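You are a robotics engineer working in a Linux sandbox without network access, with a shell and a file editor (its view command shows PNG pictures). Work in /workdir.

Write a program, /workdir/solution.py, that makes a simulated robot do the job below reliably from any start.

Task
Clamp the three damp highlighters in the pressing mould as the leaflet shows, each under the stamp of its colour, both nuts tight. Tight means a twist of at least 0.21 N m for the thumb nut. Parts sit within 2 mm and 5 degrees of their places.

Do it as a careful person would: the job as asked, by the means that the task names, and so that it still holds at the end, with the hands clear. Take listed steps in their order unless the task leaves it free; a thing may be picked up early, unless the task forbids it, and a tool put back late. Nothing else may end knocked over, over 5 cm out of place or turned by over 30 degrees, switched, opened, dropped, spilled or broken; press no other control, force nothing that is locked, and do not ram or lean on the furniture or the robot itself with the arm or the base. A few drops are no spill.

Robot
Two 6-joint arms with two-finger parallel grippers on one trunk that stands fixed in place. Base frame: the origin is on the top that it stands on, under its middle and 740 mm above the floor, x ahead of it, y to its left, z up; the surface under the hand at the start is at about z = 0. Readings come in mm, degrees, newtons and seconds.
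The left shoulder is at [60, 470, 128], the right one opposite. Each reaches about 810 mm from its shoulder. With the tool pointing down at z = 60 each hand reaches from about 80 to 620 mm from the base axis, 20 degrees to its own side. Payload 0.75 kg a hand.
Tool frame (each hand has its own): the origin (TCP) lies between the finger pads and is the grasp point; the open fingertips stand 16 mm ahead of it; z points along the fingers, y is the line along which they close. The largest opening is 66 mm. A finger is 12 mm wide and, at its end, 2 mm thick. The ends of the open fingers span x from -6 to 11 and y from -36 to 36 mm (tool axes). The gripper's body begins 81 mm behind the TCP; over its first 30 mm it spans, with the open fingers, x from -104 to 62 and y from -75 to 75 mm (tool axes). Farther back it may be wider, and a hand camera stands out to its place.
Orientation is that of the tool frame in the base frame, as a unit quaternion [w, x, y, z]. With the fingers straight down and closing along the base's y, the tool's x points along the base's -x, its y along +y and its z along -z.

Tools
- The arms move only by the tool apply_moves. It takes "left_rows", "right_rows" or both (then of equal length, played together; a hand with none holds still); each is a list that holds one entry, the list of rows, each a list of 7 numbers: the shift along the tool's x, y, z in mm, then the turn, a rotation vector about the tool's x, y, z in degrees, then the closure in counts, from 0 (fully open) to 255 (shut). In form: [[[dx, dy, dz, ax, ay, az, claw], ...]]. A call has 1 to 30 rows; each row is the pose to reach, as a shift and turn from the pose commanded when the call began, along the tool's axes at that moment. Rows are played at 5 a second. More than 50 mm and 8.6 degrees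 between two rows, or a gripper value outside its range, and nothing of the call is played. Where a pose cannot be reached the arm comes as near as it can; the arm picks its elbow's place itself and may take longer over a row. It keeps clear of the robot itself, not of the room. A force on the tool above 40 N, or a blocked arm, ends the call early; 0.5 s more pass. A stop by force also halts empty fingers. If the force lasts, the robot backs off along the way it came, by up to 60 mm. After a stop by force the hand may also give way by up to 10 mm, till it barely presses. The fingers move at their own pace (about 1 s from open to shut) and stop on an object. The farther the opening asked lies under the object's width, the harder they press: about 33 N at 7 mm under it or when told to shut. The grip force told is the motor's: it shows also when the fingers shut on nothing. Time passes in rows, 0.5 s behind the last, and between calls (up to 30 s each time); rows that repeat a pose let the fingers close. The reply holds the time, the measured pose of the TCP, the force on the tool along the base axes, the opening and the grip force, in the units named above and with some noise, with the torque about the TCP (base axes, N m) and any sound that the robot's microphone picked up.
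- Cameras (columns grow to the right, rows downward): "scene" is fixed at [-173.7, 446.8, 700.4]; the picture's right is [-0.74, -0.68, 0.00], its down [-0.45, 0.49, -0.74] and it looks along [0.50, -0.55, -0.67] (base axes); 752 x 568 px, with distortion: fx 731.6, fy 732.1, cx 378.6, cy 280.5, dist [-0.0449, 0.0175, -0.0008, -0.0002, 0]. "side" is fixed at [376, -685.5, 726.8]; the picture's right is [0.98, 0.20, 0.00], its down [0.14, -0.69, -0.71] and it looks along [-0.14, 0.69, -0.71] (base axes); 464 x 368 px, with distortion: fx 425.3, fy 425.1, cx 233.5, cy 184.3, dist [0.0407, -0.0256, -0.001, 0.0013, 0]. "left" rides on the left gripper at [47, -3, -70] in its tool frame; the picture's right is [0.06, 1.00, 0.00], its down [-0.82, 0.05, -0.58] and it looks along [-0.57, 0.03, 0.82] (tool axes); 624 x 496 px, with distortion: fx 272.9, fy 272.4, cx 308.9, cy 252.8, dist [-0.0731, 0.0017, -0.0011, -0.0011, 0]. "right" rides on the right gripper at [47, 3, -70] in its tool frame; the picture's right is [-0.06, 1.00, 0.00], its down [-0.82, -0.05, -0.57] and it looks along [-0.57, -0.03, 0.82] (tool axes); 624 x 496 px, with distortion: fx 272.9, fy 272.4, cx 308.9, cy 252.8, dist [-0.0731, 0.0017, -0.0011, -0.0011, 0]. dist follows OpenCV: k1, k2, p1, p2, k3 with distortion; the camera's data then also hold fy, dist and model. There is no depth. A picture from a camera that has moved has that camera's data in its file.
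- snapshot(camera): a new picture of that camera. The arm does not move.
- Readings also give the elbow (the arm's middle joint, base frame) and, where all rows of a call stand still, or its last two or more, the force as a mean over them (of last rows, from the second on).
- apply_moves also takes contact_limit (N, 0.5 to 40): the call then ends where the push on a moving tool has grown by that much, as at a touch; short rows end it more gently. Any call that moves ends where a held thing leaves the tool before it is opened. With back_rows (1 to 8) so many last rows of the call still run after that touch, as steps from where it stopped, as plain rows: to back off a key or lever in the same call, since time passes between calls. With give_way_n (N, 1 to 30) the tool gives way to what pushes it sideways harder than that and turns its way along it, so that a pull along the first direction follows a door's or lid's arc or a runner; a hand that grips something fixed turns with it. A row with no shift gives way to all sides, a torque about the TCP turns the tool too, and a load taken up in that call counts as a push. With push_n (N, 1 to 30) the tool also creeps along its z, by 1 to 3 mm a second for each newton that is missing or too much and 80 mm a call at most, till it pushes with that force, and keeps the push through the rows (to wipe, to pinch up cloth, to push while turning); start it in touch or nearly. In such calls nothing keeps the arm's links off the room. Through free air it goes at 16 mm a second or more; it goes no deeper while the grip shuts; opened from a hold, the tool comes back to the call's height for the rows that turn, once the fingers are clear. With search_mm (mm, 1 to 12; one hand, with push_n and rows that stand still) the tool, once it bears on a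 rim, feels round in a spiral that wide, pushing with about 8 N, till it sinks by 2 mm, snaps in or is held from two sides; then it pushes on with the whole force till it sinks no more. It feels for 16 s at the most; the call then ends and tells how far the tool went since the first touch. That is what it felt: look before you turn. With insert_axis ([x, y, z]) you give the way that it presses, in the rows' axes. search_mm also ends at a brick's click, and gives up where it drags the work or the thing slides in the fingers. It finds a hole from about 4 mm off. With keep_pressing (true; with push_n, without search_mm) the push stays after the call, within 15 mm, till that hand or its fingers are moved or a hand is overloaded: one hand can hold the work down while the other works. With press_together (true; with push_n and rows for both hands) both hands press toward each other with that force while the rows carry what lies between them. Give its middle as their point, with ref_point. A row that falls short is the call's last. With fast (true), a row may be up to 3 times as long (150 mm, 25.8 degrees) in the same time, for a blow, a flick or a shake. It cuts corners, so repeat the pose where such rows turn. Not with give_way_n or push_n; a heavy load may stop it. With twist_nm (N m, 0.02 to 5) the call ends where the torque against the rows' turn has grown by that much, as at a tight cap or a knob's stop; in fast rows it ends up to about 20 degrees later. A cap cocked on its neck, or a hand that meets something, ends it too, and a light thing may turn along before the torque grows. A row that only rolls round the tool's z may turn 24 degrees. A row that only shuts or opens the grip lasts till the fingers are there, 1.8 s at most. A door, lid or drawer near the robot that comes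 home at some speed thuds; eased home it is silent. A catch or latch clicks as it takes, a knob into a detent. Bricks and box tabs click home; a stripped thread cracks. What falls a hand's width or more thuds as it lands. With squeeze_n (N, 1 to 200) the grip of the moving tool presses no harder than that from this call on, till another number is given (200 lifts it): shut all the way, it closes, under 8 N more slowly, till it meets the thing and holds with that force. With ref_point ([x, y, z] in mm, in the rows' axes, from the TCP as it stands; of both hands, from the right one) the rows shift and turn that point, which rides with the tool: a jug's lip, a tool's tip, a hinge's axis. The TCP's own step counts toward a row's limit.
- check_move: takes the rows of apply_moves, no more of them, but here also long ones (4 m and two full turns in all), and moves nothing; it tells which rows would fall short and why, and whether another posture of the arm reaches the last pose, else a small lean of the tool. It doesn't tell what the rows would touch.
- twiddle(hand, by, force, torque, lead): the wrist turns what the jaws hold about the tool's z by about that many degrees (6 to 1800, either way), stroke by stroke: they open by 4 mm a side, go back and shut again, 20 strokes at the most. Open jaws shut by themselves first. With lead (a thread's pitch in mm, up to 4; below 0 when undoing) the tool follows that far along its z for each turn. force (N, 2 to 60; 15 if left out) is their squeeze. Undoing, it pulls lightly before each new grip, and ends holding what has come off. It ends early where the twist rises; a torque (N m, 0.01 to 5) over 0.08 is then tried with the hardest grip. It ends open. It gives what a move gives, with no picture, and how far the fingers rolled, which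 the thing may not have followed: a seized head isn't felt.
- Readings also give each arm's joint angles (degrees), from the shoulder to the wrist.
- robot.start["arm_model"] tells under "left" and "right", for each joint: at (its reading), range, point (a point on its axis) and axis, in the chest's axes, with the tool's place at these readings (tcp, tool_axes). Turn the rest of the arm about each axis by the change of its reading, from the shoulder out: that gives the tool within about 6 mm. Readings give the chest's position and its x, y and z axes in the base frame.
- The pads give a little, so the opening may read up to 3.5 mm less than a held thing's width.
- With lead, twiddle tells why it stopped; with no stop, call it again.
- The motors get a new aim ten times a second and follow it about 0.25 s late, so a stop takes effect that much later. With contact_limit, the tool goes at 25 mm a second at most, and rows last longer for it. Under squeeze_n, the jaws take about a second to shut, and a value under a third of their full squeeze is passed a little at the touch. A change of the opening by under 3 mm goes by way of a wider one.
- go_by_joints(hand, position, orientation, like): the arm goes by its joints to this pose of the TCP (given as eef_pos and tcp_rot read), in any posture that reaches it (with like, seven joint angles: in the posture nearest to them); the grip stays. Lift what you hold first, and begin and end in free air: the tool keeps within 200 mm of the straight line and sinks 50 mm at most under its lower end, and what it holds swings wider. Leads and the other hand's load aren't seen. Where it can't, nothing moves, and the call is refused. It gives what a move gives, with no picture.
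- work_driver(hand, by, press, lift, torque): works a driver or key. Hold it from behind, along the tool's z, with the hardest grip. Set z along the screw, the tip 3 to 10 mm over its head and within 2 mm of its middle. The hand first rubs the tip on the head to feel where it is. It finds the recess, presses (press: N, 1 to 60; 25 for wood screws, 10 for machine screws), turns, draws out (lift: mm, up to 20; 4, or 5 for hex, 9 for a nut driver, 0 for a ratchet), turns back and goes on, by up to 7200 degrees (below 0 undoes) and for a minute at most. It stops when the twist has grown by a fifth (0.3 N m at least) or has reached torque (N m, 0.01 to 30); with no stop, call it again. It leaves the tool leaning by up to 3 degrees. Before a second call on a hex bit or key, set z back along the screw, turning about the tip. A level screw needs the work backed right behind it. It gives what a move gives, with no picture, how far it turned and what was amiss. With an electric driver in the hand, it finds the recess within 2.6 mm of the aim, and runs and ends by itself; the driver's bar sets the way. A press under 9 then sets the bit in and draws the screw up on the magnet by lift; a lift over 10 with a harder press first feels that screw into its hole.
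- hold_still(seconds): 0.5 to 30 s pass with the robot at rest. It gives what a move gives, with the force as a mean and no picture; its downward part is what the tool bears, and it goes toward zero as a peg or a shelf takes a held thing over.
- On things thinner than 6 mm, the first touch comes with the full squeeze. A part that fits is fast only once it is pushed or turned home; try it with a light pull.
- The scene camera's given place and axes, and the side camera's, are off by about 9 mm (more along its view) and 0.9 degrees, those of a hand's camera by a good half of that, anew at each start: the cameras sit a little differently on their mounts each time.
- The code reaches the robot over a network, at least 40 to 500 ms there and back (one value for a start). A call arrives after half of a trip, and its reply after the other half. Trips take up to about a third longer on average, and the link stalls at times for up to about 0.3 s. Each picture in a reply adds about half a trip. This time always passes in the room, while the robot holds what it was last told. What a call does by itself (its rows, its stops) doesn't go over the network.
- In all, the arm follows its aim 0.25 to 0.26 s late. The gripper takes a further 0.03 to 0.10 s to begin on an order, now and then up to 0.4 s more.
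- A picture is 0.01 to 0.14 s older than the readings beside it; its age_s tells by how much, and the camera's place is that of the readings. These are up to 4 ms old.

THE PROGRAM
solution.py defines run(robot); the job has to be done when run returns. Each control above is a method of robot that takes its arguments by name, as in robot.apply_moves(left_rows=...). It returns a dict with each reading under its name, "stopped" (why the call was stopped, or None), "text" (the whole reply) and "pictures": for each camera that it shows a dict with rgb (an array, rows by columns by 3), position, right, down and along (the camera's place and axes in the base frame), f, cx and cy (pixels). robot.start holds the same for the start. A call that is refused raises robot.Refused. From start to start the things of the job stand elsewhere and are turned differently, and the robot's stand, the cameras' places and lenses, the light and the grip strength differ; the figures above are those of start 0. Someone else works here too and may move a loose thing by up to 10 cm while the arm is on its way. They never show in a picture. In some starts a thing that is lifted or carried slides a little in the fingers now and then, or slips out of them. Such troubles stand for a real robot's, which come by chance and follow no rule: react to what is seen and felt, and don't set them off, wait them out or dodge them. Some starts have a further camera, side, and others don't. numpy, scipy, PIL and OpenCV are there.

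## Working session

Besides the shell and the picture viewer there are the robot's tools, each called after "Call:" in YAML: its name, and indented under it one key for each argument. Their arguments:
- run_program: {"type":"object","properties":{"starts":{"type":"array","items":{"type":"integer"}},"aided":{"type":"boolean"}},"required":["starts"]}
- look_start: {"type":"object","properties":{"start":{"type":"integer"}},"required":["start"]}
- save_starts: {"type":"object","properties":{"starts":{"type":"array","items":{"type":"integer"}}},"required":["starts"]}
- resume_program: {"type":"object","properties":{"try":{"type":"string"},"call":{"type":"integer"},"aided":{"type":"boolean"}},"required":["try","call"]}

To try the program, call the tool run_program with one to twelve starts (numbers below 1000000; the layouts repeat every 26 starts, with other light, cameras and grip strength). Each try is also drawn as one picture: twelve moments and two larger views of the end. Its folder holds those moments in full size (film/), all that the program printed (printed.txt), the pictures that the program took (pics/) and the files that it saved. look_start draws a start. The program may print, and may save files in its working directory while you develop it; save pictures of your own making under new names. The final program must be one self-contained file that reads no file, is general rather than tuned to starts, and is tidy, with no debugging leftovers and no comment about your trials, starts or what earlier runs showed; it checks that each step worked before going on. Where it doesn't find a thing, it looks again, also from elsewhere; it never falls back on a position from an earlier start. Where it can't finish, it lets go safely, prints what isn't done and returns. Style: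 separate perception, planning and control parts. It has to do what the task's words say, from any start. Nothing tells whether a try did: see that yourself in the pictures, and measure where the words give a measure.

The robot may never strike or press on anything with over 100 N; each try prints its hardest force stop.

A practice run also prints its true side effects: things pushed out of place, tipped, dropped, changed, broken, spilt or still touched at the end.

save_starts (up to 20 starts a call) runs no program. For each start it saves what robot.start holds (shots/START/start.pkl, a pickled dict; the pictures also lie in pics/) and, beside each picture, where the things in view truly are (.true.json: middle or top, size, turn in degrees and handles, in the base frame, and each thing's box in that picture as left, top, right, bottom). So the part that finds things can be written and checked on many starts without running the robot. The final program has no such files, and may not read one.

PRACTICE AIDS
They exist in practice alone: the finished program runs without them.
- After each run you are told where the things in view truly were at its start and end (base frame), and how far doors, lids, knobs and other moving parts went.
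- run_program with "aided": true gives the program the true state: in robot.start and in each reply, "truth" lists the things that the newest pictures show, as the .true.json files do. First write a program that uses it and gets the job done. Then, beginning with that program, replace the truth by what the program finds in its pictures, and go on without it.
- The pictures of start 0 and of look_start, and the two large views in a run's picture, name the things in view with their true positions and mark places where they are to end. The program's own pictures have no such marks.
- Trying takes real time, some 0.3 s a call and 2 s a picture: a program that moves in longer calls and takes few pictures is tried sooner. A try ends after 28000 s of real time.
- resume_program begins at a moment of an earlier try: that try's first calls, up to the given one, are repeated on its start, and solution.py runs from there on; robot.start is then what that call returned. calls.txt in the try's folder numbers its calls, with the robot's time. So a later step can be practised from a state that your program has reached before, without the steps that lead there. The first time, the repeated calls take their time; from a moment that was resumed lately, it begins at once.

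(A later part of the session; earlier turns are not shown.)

```bash
cd /workdir; ls; wc -l src/*.py dev/*.py; cat build.sh
```

```text
build.sh
dev
mont.py
pics
runs
shots
show.py
solution.py
src
start0
   150 src/a_geom.py
   292 src/b_shapes.py
   349 src/c_vision.py
   231 src/d_scene.py
   253 src/e_plan.py
   215 src/f_control.py
   208 src/g_skills.py
   147 src/h_job.py
    82 dev/ba0.py
    45 dev/base.py
    48 dev/col0.py
    20 dev/e1.py
    27 dev/e2.py
    32 dev/e3.py
    35 dev/e4.py
    24 dev/fr0.py
    11 dev/g0.py
    39 dev/g1.py
    40 dev/g2.py
     7 dev/g3.py
    50 dev/geo.py
   110 dev/hooks.py
    22 dev/j0.py
     7 dev/j1.py
    29 dev/j2.py
    33 dev/j3.py
    28 dev/kin0.py
    25 dev/lg.py
    24 dev/lib.py
    39 dev/model0.py
    31 dev/n1.py
    11 dev/n2.py
    17 dev/n3.py
     9 dev/p1.py
    46 dev/p2.py
    53 dev/p3.py
    30 dev/p4.py
    22 dev/p5.py
    11 dev/plot.py
     8 dev/q1.py
    15 dev/q2.py
     9 dev/sub.py
    14 dev/t.py
     7 dev/v.py
     7 dev/z.py
  2912 total
#!/bin/bash
cd /workdir
if [ "$1" = final ]; then cat src/*.py > solution.py; else cat src/*.py dev/hooks.py $1 > solution.py; fi
python3 -c "import ast;ast.parse(open('/workdir/solution.py').read())" && wc -l solution.py
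```

```bash
cd /workdir; cat src/f_control.py
```

```text
# --------------------------------------------------------------------------------------
# Control
# --------------------------------------------------------------------------------------

FULL_OPENING = 66.0
FULL_SQUEEZE = 200


class Link:
    """The robot and its newest readings."""

    def __init__(self, robot):
        self.robot, self.reply = robot, robot.start

    def call(self, name, **arguments):
        self.reply = getattr(self.robot, name)(**arguments)
        return self.reply


class Friction:
    """By how much a joint's command has to lead it; side is the way it goes, 0 for holding."""

    def __init__(self, kinematics):
        self.kinematics = kinematics
        self.learnt = {1: np.zeros(6), -1: np.zeros(6)}

    def lead(self, joints, side):
        tool, points, _ = self.kinematics.chain(joints)
        outward = unit(points[4, :2] - points[1, :2])
        upper, fore, hand = np.diff([*points[[1, 2, 4], :2], tool[:2, 3]], axis=0) @ outward / 300
        load = upper + 0.52 * fore + 0.45 * hand
        sag = np.array([0, -1.16 * load, -0.31 * fore - 0.23 * hand, 0, -1.2 * hand, 0])
        play = np.array([0.12, 0.63 + 0.45 * load, 0.38, 0.09, 0.17, 0.14])
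        return (sag + side * play
                + (1 + side) / 2 * self.learnt[1] + (1 - side) / 2 * self.learnt[-1])

    def learn(self, shortfall, side, gain):
        for way, values in self.learnt.items():
            values += gain * np.clip(shortfall, -0.6, 0.6) * np.abs(side) * (0.8 + 0.2 * way * side)
            np.clip(values, -0.9, 0.9, out=values)


class Arm:
    """Brings a hand to true poses, leading each joint by as much as its friction holds it back."""

    def __init__(self, link, eye, planner):
        self.link, self.eye, self.planner = link, eye, planner
        self.hand, self.kinematics = eye.hand, eye.kinematics
        self.friction = Friction(self.kinematics)
        self.claw, self.held, self.last_picture = 0.0, None, None
        self.guess_command()

    def guess_command(self):
        """At the start and after a stop the command is not known; the next free move tells it."""
        self.side, self.guessed = np.zeros(6), True
        self.command = self.joints() + 0.8 * self.friction.lead(self.joints(), self.side)

    def reading(self, name):
        return self.link.reply[self.hand + "_" + name]

    def opening(self):
        return self.reading("gripper_width")

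    def joints(self):
        reply = self.link.reply
        return self.kinematics.solve(read_pose(reply, self.hand),
                                     read_joints(reply, self.hand, self.kinematics))

    def tool_at(self, joints):
        """The true pose at these readings; the last picture corrects it nearby."""
        read = self.kinematics.forward(joints)
        tool, picture = self.eye.error.corrected(read, joints)[0], self.last_picture
        if picture is None:
            return tool
        apart = difference(read, picture.read) / (120, 120, 120, 40, 40, 40)
        return nudged(tool, difference(picture.slack.pose, np.eye(4)) * np.exp(-apart @ apart))

    def tool(self):
        return self.tool_at(self.joints())

    def joints_for(self, goal, joints):
        """The readings, near the given ones, at which the tool truly has this pose."""
        for _ in range(2):
            read = self.kinematics.forward(joints)
            joints = self.kinematics.solve(read @ inverse(self.tool_at(joints)) @ goal, joints)
        return joints

    def picture(self):
        shot = self.link.robot.snapshot(camera=self.hand)["pictures"][self.hand]
        self.last_picture = Picture(self.eye, shot, self.link.reply)
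        return self.last_picture

    def play(self, rows, goal, **options):
        """Plays rows that end at the given joint command; returns whether all were played."""
        rows = [[*map(float, row), self.claw] for row in rows]
        reply = self.link.call("apply_moves", **{self.hand + "_rows": [rows]}, **options)
        if reply["stopped"] or "short" in reply["text"]:
            self.guess_command()
            return False
        self.command = goal
        return True

    def send(self, commands):
        """Plays joint commands as rows."""
        steps = []
        for goal in commands:
            start = steps[-1] if steps else self.command
            change = difference(self.kinematics.forward(goal), self.kinematics.forward(start))
            count = 1 + int(max(np.linalg.norm(change[:3]) / 45, np.linalg.norm(change[3:]) / 8.3))
            steps += list(np.linspace(start, goal, count + 1)[1:])
        for first in range(0, len(steps), 30):
            chunk, to_tool = steps[first:first + 30], inverse(self.kinematics.forward(self.command))
            moves = [to_tool @ self.kinematics.forward(step) for step in chunk]
            if not self.play([(*move[:3, 3], *rotation_vector(move[:3, :3])) for move in moves],
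                             chunk[-1]):
                return False
        return True

    def drive(self, targets, learning, resting=()):
        """Goes through joint readings, one a row. In free air it may learn how far they trail."""
        joints, commands, side, run = self.joints(), [], self.side, np.zeros(6)
        for target in targets:
            change, joints = target - joints, target
            run = np.where(change * run < 0, 0, run) + change
            side = np.where(np.abs(run) > (0.04, 0.09, 0.12, 0.04, 0.06, 0.06), np.sign(run), side)
            side[list(resting)] = 0
            commands.append(joints + self.friction.lead(joints, side))
        if not self.send(commands + commands[-1:]):
            return False
        self.side = side
        if learning and np.linalg.norm(self.reading("contact_force")) < 14:
            if self.guessed and side.all():
                self.command, self.guessed = self.command - (joints - self.joints()), False
            else:
                self.friction.learn(joints - self.joints(), side, learning)
        return True

    def follow(self, goals, learning):
        """Goes through true poses, one a row."""
        targets = [self.joints()]
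        for goal in goals:
            targets.append(self.joints_for(goal, targets[-1]))
        return self.drive(targets[1:], learning)

    def line(self, start, goal, pace):
        """Poses on the straight way to a goal, at up to pace mm a row."""
        roll = abs(self.planner.twist(self.hand, goal) - self.planner.twist(self.hand, start))
        tip = np.linalg.norm(goal[:3, 2] - start[:3, 2]) / RAD
        rows = max(distance(start, goal) / pace, roll / 7, tip / 4)
        shares = np.linspace(0, 1, int(1.15 * rows) + 2)[1:]
        return self.planner.between(self.hand, start, goal, shares - np.sin(2 * np.pi * shares) / 16)

    def move(self, corners, pace=22.0, learning=0.2):
        goals, start = [], self.tool()
        for corner in corners:
            if np.linalg.norm(difference(corner, start)) > 1 or corner is corners[-1]:
                goals += self.line(start, corner, pace)
                start = corner
        return self.follow(goals, learning)

    def nudge(self, goal, point, sinking, learning=0.0):
        """Brings a point of the tool to a goal close by with the wrist, which has least friction.

        The shoulder joins in where the height is to change. The tool leans a little for it."""
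        joints, tool = self.joints(), self.tool()
        jacobian = self.kinematics.jacobian(joints)[1]
        rates = np.vstack([jacobian[:3] + np.cross(jacobian[3:].T * RAD, tool[:3, :3] @ point).T,
                           jacobian[5]])
        resting, wanted = ([0, 2], [0, 1, 2, 3]) if sinking else ([0, 1, 2], [0, 1, 3])
        rates[:, resting] = 0
        change = np.r_[transform(goal, point) - transform(tool, point), difference(goal, tool)[5]]
        target = joints + np.linalg.pinv(rates[wanted]) @ change[wanted]
        return self.drive(np.linspace(joints, target, 2 + int(abs(change[2]) / 2.5))[1:],
                          learning, resting)

    def miss(self, goal, point):
        """How far a point of the tool is beside and over its goal; a wrong heading counts too."""
        tool = self.tool()
        x, y, z = transform(tool, point) - transform(goal, point)
        return np.linalg.norm([x, y, difference(goal, tool)[5]]), z

    def settle(self, goal, point, tolerance, band, learning=0.15):
        """Every move ends a little off, by chance: aims anew till a point is near enough its goal."""
        for _ in range(10):
            beside, over = self.miss(goal, point)
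            if beside < tolerance and abs(over) < band:
                break
            self.nudge(goal, point, abs(over) > 0.8 * band, learning)
        return self.miss(goal, point)

    def travel(self, goal):
        """Goes to a pose by a clear way."""
        route = self.planner.route(self.hand, self.tool(), goal, self.opening(), self.held)
        if not self.move(route[1:], 20.0 if self.held else 32.0) or distance(self.tool(), goal) > 25:
            raise Setback("the " + self.hand + " hand was stopped on its way")

    def relax(self):
        """Stops pushing on anything and stays where it is."""
        joints, self.side = self.joints(), np.zeros(6)
        return self.send([joints + self.friction.lead(joints, self.side)])

    def wrist_roll(self):
        """How far the hand is rolled about its own z from the middle of its range."""
        return self.kinematics.roll_sense * self.joints()[5]

    def roll(self, angle, pace):
        """Turns the hand about its own z, at up to pace degrees a row."""
        angles = np.linspace(0, angle, int(abs(angle) / pace) + 2)[1:]
        return self.play([(0, 0, 0, 0, 0, turn) for turn in angles],
                         self.command + np.eye(6)[5] * self.kinematics.roll_sense * angle)

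    def set_opening(self, opening, squeeze=FULL_SQUEEZE):
        self.claw = float(np.clip(255 * (1 - opening / FULL_OPENING), 0, 255))
        return self.play([np.zeros(6)], self.command, squeeze_n=squeeze)
```

```bash
cd /workdir; cat src/g_skills.py
```

```text
# --------------------------------------------------------------------------------------
# Control: the skills of a hand
# --------------------------------------------------------------------------------------

ROLL_LIMIT = 150.0
TURNING_SQUEEZE = 12


class Hand(Arm):
    """Each skill checks its result, and raises Setback where that is amiss."""

    def __init__(self, link, eye, planner):
        super().__init__(link, eye, planner)
        self.scene = planner.scene

    def look(self):
        picture = self.picture()
        self.scene.register(picture)
        return picture

    def holds(self, step):
        return abs(self.opening() + 1 - step.handling.width) < 4

    def rise(self, height):
        """Goes straight up, as far as the arm reaches."""
        tool = self.tool()
        for step in np.linspace(height, 0, 8):
            if self.planner.spare_reach(self.hand, shifted(tool, z=step)) > 6:
                break
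        goals = [shifted(tool, z=step)]
        if step < height:
            goals.append(self.planner.within_reach(self.hand, shifted(tool, z=height)))
        self.move(goals, 10)

    def grasp_pose(self, step, grip):
        """Where the tool takes the part as it now lies, with the fingertips off the ground."""
        part, opening = step.part, step.handling.opening
        frame = self.planner.best_turn(self.hand, part.pose, grip, step, opening, 35)[1]
        if frame is None:
            raise Setback("the " + part.name + " lies out of this hand's reach")
        part.pose, points = frame, transform(frame @ grip, gripper_points(opening))
        lift = np.clip((self.scene.surface(points, part) + 1.2 - points[:, 2]).max(), 0, 2.5)
        return shifted(frame @ grip, z=lift)

    def approach(self, step, grip):
        """Comes to just over the part, making sure on the way where it lies."""
        scene, part = self.scene, step.part
        over = part.shape.height - step.handling.tip_height
        self.travel(self.planner.within_reach(
            self.hand, shifted(self.grasp_pose(step, grip), z=over + 65)))
        pictures, expected = [self.look()], part.pose
        if scene.relocate(part, pictures) < 0.75:
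            if not scene.find_near(part, pictures, expected) or distance(part.pose, expected) > 25:
                raise Setback("the " + part.name + " is not where it was")
        self.travel(shifted(self.grasp_pose(step, grip), z=over + 14))
        pictures.append(self.look())
        if min(scene.relocate(part, pictures), scene.backing(part, pictures[1:])) < 0.6:
            part.pose = None
            raise Setback("the " + part.name + " has moved")
        return self.grasp_pose(step, grip), over

    def take(self, step, grip):
        part = step.part
        self.set_opening(step.handling.opening)
        goal, over = self.approach(step, grip)
        self.move([shifted(goal, z=over + 5)], 5)
        self.settle(shifted(goal, z=over + 5), FINGERTIP, 1.8, 3.0)
        self.move([shifted(goal, z=2)], 4, 0)
        if self.settle(goal, FINGERTIP, 0.9, 0.9, 0.1)[1] < 2.5:
            self.set_opening(0, step.handling.squeeze)
        if not self.holds(step):
            part.pose = None
            raise Setback("the " + part.name + " was missed")
        part.pose, part.holder, part.seated = inverse(self.tool()) @ part.pose, self.hand, False
        self.held = part
        self.rise(14)
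        self.watch(step)

    def watch(self, step):
        """Checks that the part is still held, and sees how it sits between the pads."""
        if not self.holds(step):
            raise Setback("the " + step.part.name + " has slipped out")
        if self.scene.relocate_held(step.part, self.look(), step.handling.firm) < 0.45:
            raise Setback("the " + step.part.name + " has shifted in the fingers")

    def over(self, step, frame, rise):
        """The equal of a frame that the held part is best brought to."""
        best = self.planner.best_turn(self.hand, frame, inverse(step.part.pose), step,
                                      step.handling.width + 8, rise)[1]
        if best is None:
            raise Setback("the " + step.part.name + " cannot be put there as it is held")
        return best

    def let_go(self, step):
        """Opens, rises clear and looks at the part where it has come to lie."""
        part = step.part
        if self.held:
            part.pose, part.holder, self.held = self.tool() @ part.pose, None, None
        self.set_opening(step.handling.width + 9)
        self.rise(part.shape.height - step.handling.tip_height + 25)
        return self.look()

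    def touch_down(self):
        """Lowers the hand till what it holds meets something."""
        goal = self.tool()
        while goal[2, 3] > FINGERTIP[2] + 2 and difference(self.tool(), goal)[2] < 4:
            goal = shifted(goal, z=-5)
            self.move([goal], 3, 0)
        self.relax()

    def set_down(self, step, spot):
        part = step.part
        frame = self.over(step, spot, 15)
        self.travel(shifted(frame @ inverse(part.pose), z=14))
        if not self.holds(step):
            raise Setback("the " + part.name + " has slipped out")
        self.scene.relocate_held(part, self.look(), step.handling.firm)
        self.move([shifted(frame @ inverse(part.pose), z=4)], 5)
        self.settle(shifted(frame @ inverse(part.pose), z=0.3), part.pose[:3, 3], 3.0, 1.2, 0)
        if self.scene.relocate(part, [self.let_go(step)]) < 0.6:
            part.pose = None
            raise Setback("the " + part.name + " does not lie where it was put")

    def seat_pose(self, step, frame, height):
        """The tool's pose for the held part at a height over its frame in the mould."""
        return shifted(self.scene.mould.pose @ frame @ inverse(step.part.pose), z=height)

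    def held_offsets(self, step):
        self.watch(step)
        return step.offsets(inverse(self.scene.mould.pose) @ self.tool() @ step.part.pose)

    def enter(self, step, frame):
        """Brings the held part from over the mould a little way on to the studs, or into its well."""
        for _ in range(5):
            self.move([self.seat_pose(step, frame, step.entry + 7)], 5)
            self.watch(step)
            point = step.part.pose[:3, 3]
            if step.entry < 4:
                return
            self.settle(self.seat_pose(step, frame, step.entry + 3.5), point, 0.5, 1.5)
            self.nudge(self.seat_pose(step, frame, step.entry - 4.5), point, True)
            if self.held_offsets(step)[1] < step.entry - 1.8:
                return
        raise Setback("the " + step.part.name + " does not go in")

    def insert(self, step):
        """Brings the held part to its seat; a pan is let go just over its shallow pocket."""
        part, mould = step.part, self.scene.mould
        frame = inverse(mould.pose) @ self.over(step, mould.pose @ step.seat, step.entry + 14)
        self.travel(self.seat_pose(step, frame, step.entry + 14))
        self.watch(step)
        self.enter(step, frame)
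        point = part.pose[:3, 3]
        for height in np.linspace(step.entry - 4.5, 8, 1 + int(step.entry / 14))[1:]:
            goal = self.seat_pose(step, frame, height)
            self.move([goal], 3, 0)
            if self.settle(goal, point, 1.2, 2.5, 0)[1] > 4:
                raise Setback("the " + part.name + " sticks on its way down")
        goal = self.seat_pose(step, frame, step.entry + 1.0 if step.entry < 4 else 0.5)
        if self.settle(goal, point, 0.45 * step.tolerance, 1.3, 0.1)[1] > 3:
            raise Setback("the " + part.name + " does not go all the way down")

    def nut_pose(self, nut):
        """The tool's pose round a nut on its stud, with the wrist rolled as it is."""
        heading = yaw_of(self.tool() @ pose(turn=DOWN))
        return level_pose(*nut.pose[:3, 3], heading) @ grip_of(NUT_GRIP, 0)

    def regrip(self, nut, squeeze):
        """Opens, rolls the wrist back and takes hold of the nut again."""
        self.open_wide_of(nut)
        self.roll(-ROLL_LIMIT - self.wrist_roll(), 24)
        goal = shifted(self.nut_pose(nut), z=-0.5)
        self.move([goal])
        self.settle(goal, FINGERTIP * UP, 0.7, 1.3)
        self.set_opening(0, squeeze)
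        if abs(self.opening() + 1 - NUT_GRIP.width) > 4:
            raise Setback("the " + nut.name + " was missed on its stud")

    def open_wide_of(self, nut):
        if self.opening() < NUT_GRIP.width + 6:
            self.relax()
            self.set_opening(NUT_GRIP.width + 9)

    def turn_nut(self, nut, angle, pace):
        start = self.wrist_roll()
        self.roll(min(angle, ROLL_LIMIT - start), pace)
        nut.pose = shifted(nut.pose, z=-PITCH * (self.wrist_roll() - start) / 360)

    def gauge_nut(self, nut):
        """Sees how high a nut stands on its stud."""
        self.open_wide_of(nut)
        if self.scene.refine(nut, [self.look()], (0.3, 0.3, 2, 0.1, 0.1, 0.1), 3) < 0.5:
            raise Setback("the " + nut.name + " is not seen on its stud")
        return self.scene.in_mould(nut)[2, 3]

    def run_down(self, nut, height):
        """Screws a nut down till its underside is at this height in the mould."""
        for _ in range(8):
            gap = self.gauge_nut(nut) - height
            if gap < 0.25:
                return
            for angle in np.diff(np.minimum([0, 300, 600, 900], gap / PITCH * 360)):
                if angle > 30:
                    self.regrip(nut, TURNING_SQUEEZE)
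                    self.turn_nut(nut, angle, 20)
        raise Setback("the " + nut.name + " does not go down its thread")
```

```bash
cd /workdir; cat src/h_job.py; cat src/e_plan.py
```

```text
# --------------------------------------------------------------------------------------
# The job
# --------------------------------------------------------------------------------------

OVERVIEWS = {"left": [(330, 170, 250, 0), (300, 130, 170, -80), (170, 170, 250, 0)],
             "right": [(340, -260, 250, 0), (300, -110, 170, 80), (170, -250, 250, 0)]}
FURTHER_VIEWS = {"left": [(380, 60, 200, -30), (250, 250, 220, 60), (230, 100, 220, -130)],
                 "right": [(400, -330, 200, -40), (260, -330, 230, -100), (250, -140, 220, 150)]}
PARKED = {"left": (220, 330, 200, -20), "right": (220, -330, 200, 20)}


class Job:
    def __init__(self, robot):
        self.link, self.scene = Link(robot), Scene(robot.start)
        self.planner = Planner(self.scene)
        self.hands = {name: Hand(self.link, self.scene.eyes[name], self.planner) for name in HANDS}
        self.steps, self.active = assembly_steps(self.scene), self.hands["right"]

    def park(self, name):
        hand, goal = self.hands[name], tool_pose(*PARKED[name])
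        if distance(hand.tool(), goal) > 30:
            hand.travel(goal)

    def use(self, name):
        """The hand of that name, with the other one out of its way."""
        self.park(HANDS[1 - HANDS.index(name)])
        self.active = self.hands[name]
        return self.active

    def tour(self, views):
        pictures = []
        for name, hand in self.hands.items():
            for view in views[name]:
                hand.move([tool_pose(*view)], 32.0)
                pictures.append(hand.picture())
            hand.move([tool_pose(*PARKED[name])], 32.0)
        return pictures

    def survey(self):
        scene, start = self.scene, self.link.reply
        pictures = [Picture(scene.eyes[name], start["pictures"][name], start) for name in HANDS]
        pictures += self.tour(OVERVIEWS)
        if not scene.calibrate(pictures):
            pictures += self.tour(FURTHER_VIEWS)
            if not scene.calibrate(pictures):
                raise Failure("the mould was not found")
        scene.survey(pictures)

    def search(self, part):
        """Looks for a part round the hand that last had to do with it, then everywhere."""
        scene, hand = self.scene, self.active
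        place = hand.tool()
        for turn in (0, 70, -70):
            heading = self.planner.bearing(hand.hand, place[:3, 3]) + turn
            view = tool_pose(*place[:2, 3], 165, heading) @ pose((20, 0, 0))
            hand.travel(self.planner.within_reach(hand.hand, view))
            if scene.find_near(part, [hand.look()], place):
                return
        for views in (OVERVIEWS, FURTHER_VIEWS):
            for name in HANDS:
                self.park(name)
            pictures = self.tour(views)
            for picture in pictures:
                scene.register(picture)
            scene.survey(pictures)
            if part.pose is not None:
                return
        raise Failure("the " + part.name + " was not found")

    def free_hand(self, step):
        """Puts down what the hand still holds, and brings it up, open and empty."""
        hand, part = self.active, step.part
        if hand.held and hand.holds(step):
            spot = self.planner.resting_place(step, hand.hand)
            try:
                if spot is not None:
                    return hand.set_down(step, spot)
            except Setback as setback:
                print(setback)
        if hand.held:
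            if hand.holds(step):
                hand.touch_down()
            part.pose, part.holder, hand.held = None, None, None
        hand.set_opening(step.handling.opening)
        hand.rise(max(20.0, 110 - hand.tool()[2, 3]))

    def is_seated(self, step, picture):
        scene, part = self.scene, step.part
        lying = scene.in_mould(part)
        part.pose = scene.mould.pose @ level_pose(*lying[:2, 3], step.seat[2, 3], yaw_of(lying))
        spread = (3, 3, 0.1, 0.1, 0.1, 2) if step.handling.firm else (3, 3, 2, 3, 3, 2)
        if scene.refine(part, [picture], spread, 4) < 0.55:
            part.pose = None
            return False
        beside, over = step.offsets(scene.in_mould(part))
        return beside < step.tolerance and over < 1.2 * len(step.feet) and tilt_of(part.pose) < 3

    def place(self, step):
        """One attempt: the part goes to its seat, or to a spot from where it can."""
        if step.part.pose is None:
            self.search(step.part)
        name, grip, spot = self.planner.next_move(step)
        hand = self.use(name)
        hand.take(step, grip)
        if spot is not None:
            return hand.set_down(step, spot)
        hand.insert(step)
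        if step.handling is NUT_GRIP:
            return self.start_nut(hand, step)
        step.part.seated = self.is_seated(step, hand.let_go(step))

    def start_nut(self, hand, step):
        nut = step.part
        nut.pose, nut.holder, hand.held = self.scene.mould.pose @ step.seat, None, None
        nut.seated = True
        hand.nudge(shifted(hand.tool(), z=-1.5), FINGERTIP, True)
        hand.turn_nut(nut, 300, 20)
        hand.run_down(nut, BAR_TOP + 0.6)
        hand.rise(40)

    def install(self, step):
        for _ in range(10):
            try:
                self.place(step)
            except Setback as setback:
                print(setback)
                self.free_hand(step)
            if step.part.seated:
                return
        raise Failure("the " + step.part.name + " could not be seated")

    def tighten(self):
        pass

    def work(self):
        self.survey()
        for step in self.steps:
            self.install(step)
        self.tighten()
        for name in HANDS:
            self.park(name)


def run(robot):
    Job(robot).work()

# --------------------------------------------------------------------------------------
# Planning
# --------------------------------------------------------------------------------------

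DOWN = np.diag([-1.0, 1.0, -1.0])


class Setback(Exception):
    """A step did not work; the part is looked for and tried again."""


class Failure(Exception):
    """The job cannot be finished."""


@dataclass(frozen=True)
class Handling:
    """How a kind of part is held."""
    width: float          # between the pads
    opening: float        # on the way down
    tip_height: float     # of the fingertips over the part's underside
    squeeze: float
    turns: tuple          # of the tool about the part's axis
    leans: tuple          # of the tool about its closing line
    firm: bool = False    # its tilt shows poorly in pictures, so it is taken as it was gripped
    pad_x: float = 3.0    # where the part's axis lies across the pads


ANY_TURN = tuple(range(0, 360, 15))
PAN_GRIP = Handling(44, 58, 2.8, 14, ANY_TURN, (0, -8, 8))
PLATE_GRIP = Handling(56, 66, 2.2, 30, (0, 180), (0, -7, 7, -14, 14, -21, 21))
STAMP_GRIP = Handling(21, 40, 12.5, 25, ANY_TURN, (0, -8, 8, -16, 16), True)
BAR_GRIP = Handling(26, 44, 2.2, 30, (0, 180), (0, -7, 7, -14, 14, -21, 21))
NUT_GRIP = Handling(29.5, 46, 4.0, 20, ANY_TURN, (0,), True, 0.0)

POWDER_TOP = POCKET_FLOOR + 8
BAR_TOP = POWDER_TOP + 32 + 10
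THREAD_START = STUD_TOP - 6   # where a nut's underside rests before it is turned
PITCH = 1.25


@dataclass
class Step:
    """One part and its seat in the mould's frame."""
    part: Thing
    handling: Handling
    seat: np.ndarray
    entry: float          # how far over its seat it first meets the mould
    tolerance: float      # how far beside its seat it may be seen
    feet: tuple = (0,)    # the places along it that have to pass the entry

    def offsets(self, frame):
        """How far beside and how far over their places its feet are, for a pose in the mould."""
        feet = np.array([(x, 0, 0) for x in self.feet])
        found = transform(inverse(self.seat) @ frame, feet)
        away = found[np.argsort(found[:, 0])] - feet
        return np.linalg.norm(away[:, :2], axis=1).max(), away[:, 2].max()


def assembly_steps(scene):
    steps = [Step(scene.pans[colour], PAN_GRIP, pose((x, 0, POCKET_FLOOR)),
                  MOULD_TOP - POCKET_FLOOR, 1.0) for colour, x in POCKETS.items()]
    steps += [Step(scene.plate, PLATE_GRIP, pose((0, 0, MOULD_TOP)), STUD_TOP - MOULD_TOP, 2.5, STUDS)]
    steps += [Step(scene.stamps[colour], STAMP_GRIP, pose((x, 0, POWDER_TOP)),
                   MOULD_TOP + 12 - POWDER_TOP, 1.2) for colour, x in POCKETS.items()]
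    steps += [Step(scene.bar, BAR_GRIP, pose((0, 0, BAR_TOP - 10)), STUD_TOP - BAR_TOP + 10, 2.5, STUDS)]
    return steps + [Step(nut, NUT_GRIP, pose((x, 0, THREAD_START)), STUD_TOP - THREAD_START, 1.8)
                    for nut, x in zip(scene.nuts, STUDS)]


def tool_pose(x, y, z, yaw=0.0, lean=0.0):
    """The fingers point down; at yaw 0 the camera is on the robot's side and looks ahead."""
    return pose((x, y, z), rotation((0, 0, yaw)) @ rotation((0, lean, 0)) @ DOWN)


def grip_of(handling, lean):
    """The tool's pose in the frame of the part that it holds."""
    return tool_pose(0, 0, handling.tip_height, 0, lean) @ pose((-handling.pad_x, 0, -FINGERTIP[2]))


def gripper_points(opening):
    def slab(xs, ys, z, count):
        grid = np.meshgrid(np.linspace(*xs, count[0]), np.linspace(*ys, count[1]), [z])
        return np.stack(grid, -1).reshape(-1, 3)

    finger = np.vstack([slab((-1 - 0.33 * back, 9.5 + 0.26 * back),
                             (opening / 2, opening / 2 + 2 + 0.45 * back),
                             FINGERTIP[2] - back, (4, 2))
                        for back in (0, 7, 15, 25, 37, 50, 65, 80)])
    return np.vstack([finger, finger * (1, -1, 1), slab((-28, 28), (-75, 75), -81, (4, 9)),
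                      slab((-104, -45), (-22, 22), -81, (4, 3)),
                      slab((36, 68), (-22, 22), -55, (3, 3)),
                      slab((-104, 62), (-25, 25), -130, (6, 2)),
                      slab((-45, 45), (-45, 45), -200, (3, 3))])


class Planner:
    """Chooses hands, grips, free spots and ways that keep clear of what is known."""

    def __init__(self, scene):
        self.scene = scene

    def clearance(self, points, ignored=None):
        """The least distance from the things, for each set of points."""
        result = np.full(len(points), 60.0)
        for thing in self.scene.known() + self.scene.fixtures + self.scene.pedestals:
            if thing is not ignored:
                local = transform(inverse(thing.pose), points)
                for area, _, high in thing.shape.solids:
                    low = local[..., 2] < high + 60
                    away = np.full(low.shape, 60.0)
                    away[low] = np.hypot(np.maximum(area.distance(local[low]), 0),
                                         np.maximum(local[low][:, 2] - high, 0))
                    result = np.minimum(result, away.min(1))
        return result

    def bearing(self, hand, position):
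        x, y = position[:2] - self.scene.eyes[hand].kinematics.shoulder[:2]
        return np.arctan2(y, x) / RAD

    def twist(self, hand, tool):
        """About how far the wrist is rolled from its middle."""
        heading = np.arctan2(tool[1, 1], tool[0, 1]) / RAD - 90
        return wrap(heading - self.bearing(hand, tool[:3, 3]))

    def spare_reach(self, hand, tool):
        return self.scene.eyes[hand].kinematics.spare_reach(tool)

    def within_reach(self, hand, tool):
        """The pose, drawn toward the shoulder if the arm is too short for it."""
        inward = -rotation((0, 0, self.bearing(hand, tool[:3, 3])))[:, 0]
        while self.spare_reach(hand, tool) < 14 and tool[2, 3] < 400:
            tool = shifted(tool, *3 * inward)
        return tool

    def best_turn(self, hand, frame, grip, step, opening, rise):
        """The cheapest of the part's equal poses at a frame, for this hand and grip."""
        frames = [frame @ pose(turn=(0, 0, turn)) for turn in step.handling.turns]
        tools = [frame @ grip for frame in frames]
        reach = np.array([self.spare_reach(hand, shifted(tool, z=rise)) for tool in tools])
        twist = np.abs([self.twist(hand, tool) for tool in tools])
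        if reach.max() < 12:
            return np.inf, None
        points = gripper_points(opening)
        room = self.clearance(np.array([transform(tool, points) for tool in tools]), step.part)
        costs = (np.maximum(16 - room, 0) ** 2 / 10 + np.maximum(40 - reach, 0) ** 2 / 100
                 + (twist / 90) ** 2 + 100 * (room < 1))
        costs[(reach < 12) | (twist > 162)] = np.inf
        return costs.min(), frames[costs.argmin()] if np.isfinite(costs.min()) else None

    def transfer(self, step, source, goal, rise):
        """The cheapest way to take the part between two frames: its cost, hand and grip."""
        options = [(np.inf, None, None)]
        for hand, lean in itertools.product(HANDS, step.handling.leans):
            grip = grip_of(step.handling, lean)
            taking = self.best_turn(hand, source, grip, step, step.handling.opening, 35)[0]
            if np.isfinite(taking):
                leaving = self.best_turn(hand, goal, grip, step, step.handling.width + 8, rise)[0]
                options.append((taking + leaving + 0.45 * abs(lean), hand, grip))
        return min(options, key=lambda option: option[0])

    def free_spots(self, part, count):
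        """Level places on the board with room round the part, nearest to the mould first."""
        board, mould = self.scene.board, self.scene.mould
        outline = part.shape.footprint.outline(8.0)[0]
        outline = np.vstack([np.c_[outline * scale, np.zeros(len(outline))] for scale in (1, 0.5)])
        spots = [level_pose(*transform(board.pose, (x, y, 0))[:2], BOARD_TOP, yaw_of(mould.pose))
                 for x in range(-240, 241, 20) for y in range(-110, 111, 10)]
        points = np.array([transform(spot, outline) for spot in spots])
        inside = board.shape.footprint.distance(transform(inverse(board.pose), points)).max(1)
        room = self.clearance(points, part)
        costs = [distance(spot, mould.pose) + 0.5 * spot[0, 3] - 3 * min(free, 30)
                 for spot, free in zip(spots, room)]
        chosen = []
        for index in np.argsort(costs):
            if room[index] > 8 and inside[index] < -4 and len(chosen) < count:
                if all(distance(spots[index], other) > 35 for other in chosen):
                    chosen.append(spots[index])
        return chosen

    def resting_place(self, step, hand):
        """The free spot where this hand puts down most easily what it holds, if there is one."""
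        options = [self.best_turn(hand, spot, inverse(step.part.pose), step, step.handling.opening, 15)
                   for spot in self.free_spots(step.part, 16)]
        return min(options, key=lambda option: option[0], default=(np.inf, None))[1]

    def next_move(self, step):
        """The hand and grip that take the part, and a spot to pass it on by, if one is needed."""
        part, seat = step.part, self.scene.mould.pose @ step.seat
        cost, hand, grip = self.transfer(step, part.pose, seat, step.entry + 15)
        if step.handling is NUT_GRIP and self.scene.on_edge(part) and tilt_of(part.pose) > 4:
            cost += 500
        options = [(cost, hand, grip, None)]
        for spot in self.free_spots(part, 8) if cost > 30 else []:
            first, hand, grip = self.transfer(step, part.pose, spot, 15)
            second = self.transfer(step, spot, seat, step.entry + 15)[0]
            options.append((first + second + 10, hand, grip, spot))
        best = min(options, key=lambda option: option[0])
        if not np.isfinite(best[0]):
            raise Failure("the " + part.name + " is out of reach")
        return best[1:]

    def between(self, hand, start, goal, shares):
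        """Poses on the straight way between two; the wrist rolls the way that it can."""
        twists = np.array([self.twist(hand, tool) for tool in (start, goal)])
        first, last = (rotation((0, 0, -twist - self.bearing(hand, tool[:3, 3]))) @ tool[:3, :3]
                       for twist, tool in zip(twists, (start, goal)))
        tipping, result = rotation_vector(last @ first.T), []
        for share in shares:
            position = start[:3, 3] + share * (goal[:3, 3] - start[:3, 3])
            yaw = self.bearing(hand, position) + twists @ (1 - share, share)
            result.append(pose(position, rotation((0, 0, yaw)) @ rotation(share * tipping) @ first))
        return result

    def route(self, hand, start, goal, opening, held=None):
        """The corners of the lowest clear way; a carried part stays near the table."""
        body = gripper_points(opening)
        if held:
            outline = held.shape.footprint.outline(7.0)[0]
            outline = np.vstack([outline, outline * (1, 0.4)])
            body = np.vstack([body, transform(held.pose, np.c_[outline, np.zeros(len(outline))])])
        mould = self.scene.mould.pose
        detours = [[]]
        if held and mould is not None:
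            along = [transform(inverse(mould), tool[:3, 3])[0] for tool in (start, goal)]
            for side in (-75, 75):
                spots = [transform(mould, (x, side, 0)) for x in along]
                detours += [spots[1:], spots]
        margin = 13 if held else 22
        for height in max(start[2, 3], goal[2, 3]) + np.array([0, 8, 16, 28, 42, 60, 80, 110, 150]):
            for detour in detours:
                shares = np.linspace(0, 1, len(detour) + 2)
                corners = self.between(hand, start, goal, shares)
                for corner, spot in zip(corners[1:], detour):
                    corner[:2, 3] = spot[:2]
                for corner in corners:
                    corner[2, 3] = height
                corners = [start] + [self.within_reach(hand, tool) for tool in corners] + [goal]
                if self.is_clear(hand, corners, body, margin):
                    return corners
        raise Setback("there is no clear way for the " + hand + " hand")

    def is_clear(self, hand, corners, body, margin):
        tools = []
        for start, goal in zip(corners, corners[1:]):
            length = distance(start, goal) + 1.5 * abs(self.twist(hand, goal) - self.twist(hand, start))
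            tools += self.between(hand, start, goal, np.linspace(0, 1, 2 + int(length / 14)))
        points = np.array([transform(tool, body) for tool in tools])
        swept = [np.linalg.norm(points[..., :2] - points[end, :, :2], axis=-1).max(1)
                 for end in (0, -1)]
        room = np.minimum(self.clearance(points), (points[..., 2] - self.scene.ground(points)).min(1))
        return bool((np.maximum(room, 0) >= np.minimum(margin, 0.6 * np.minimum(*swept)) - 0.5).all())
```

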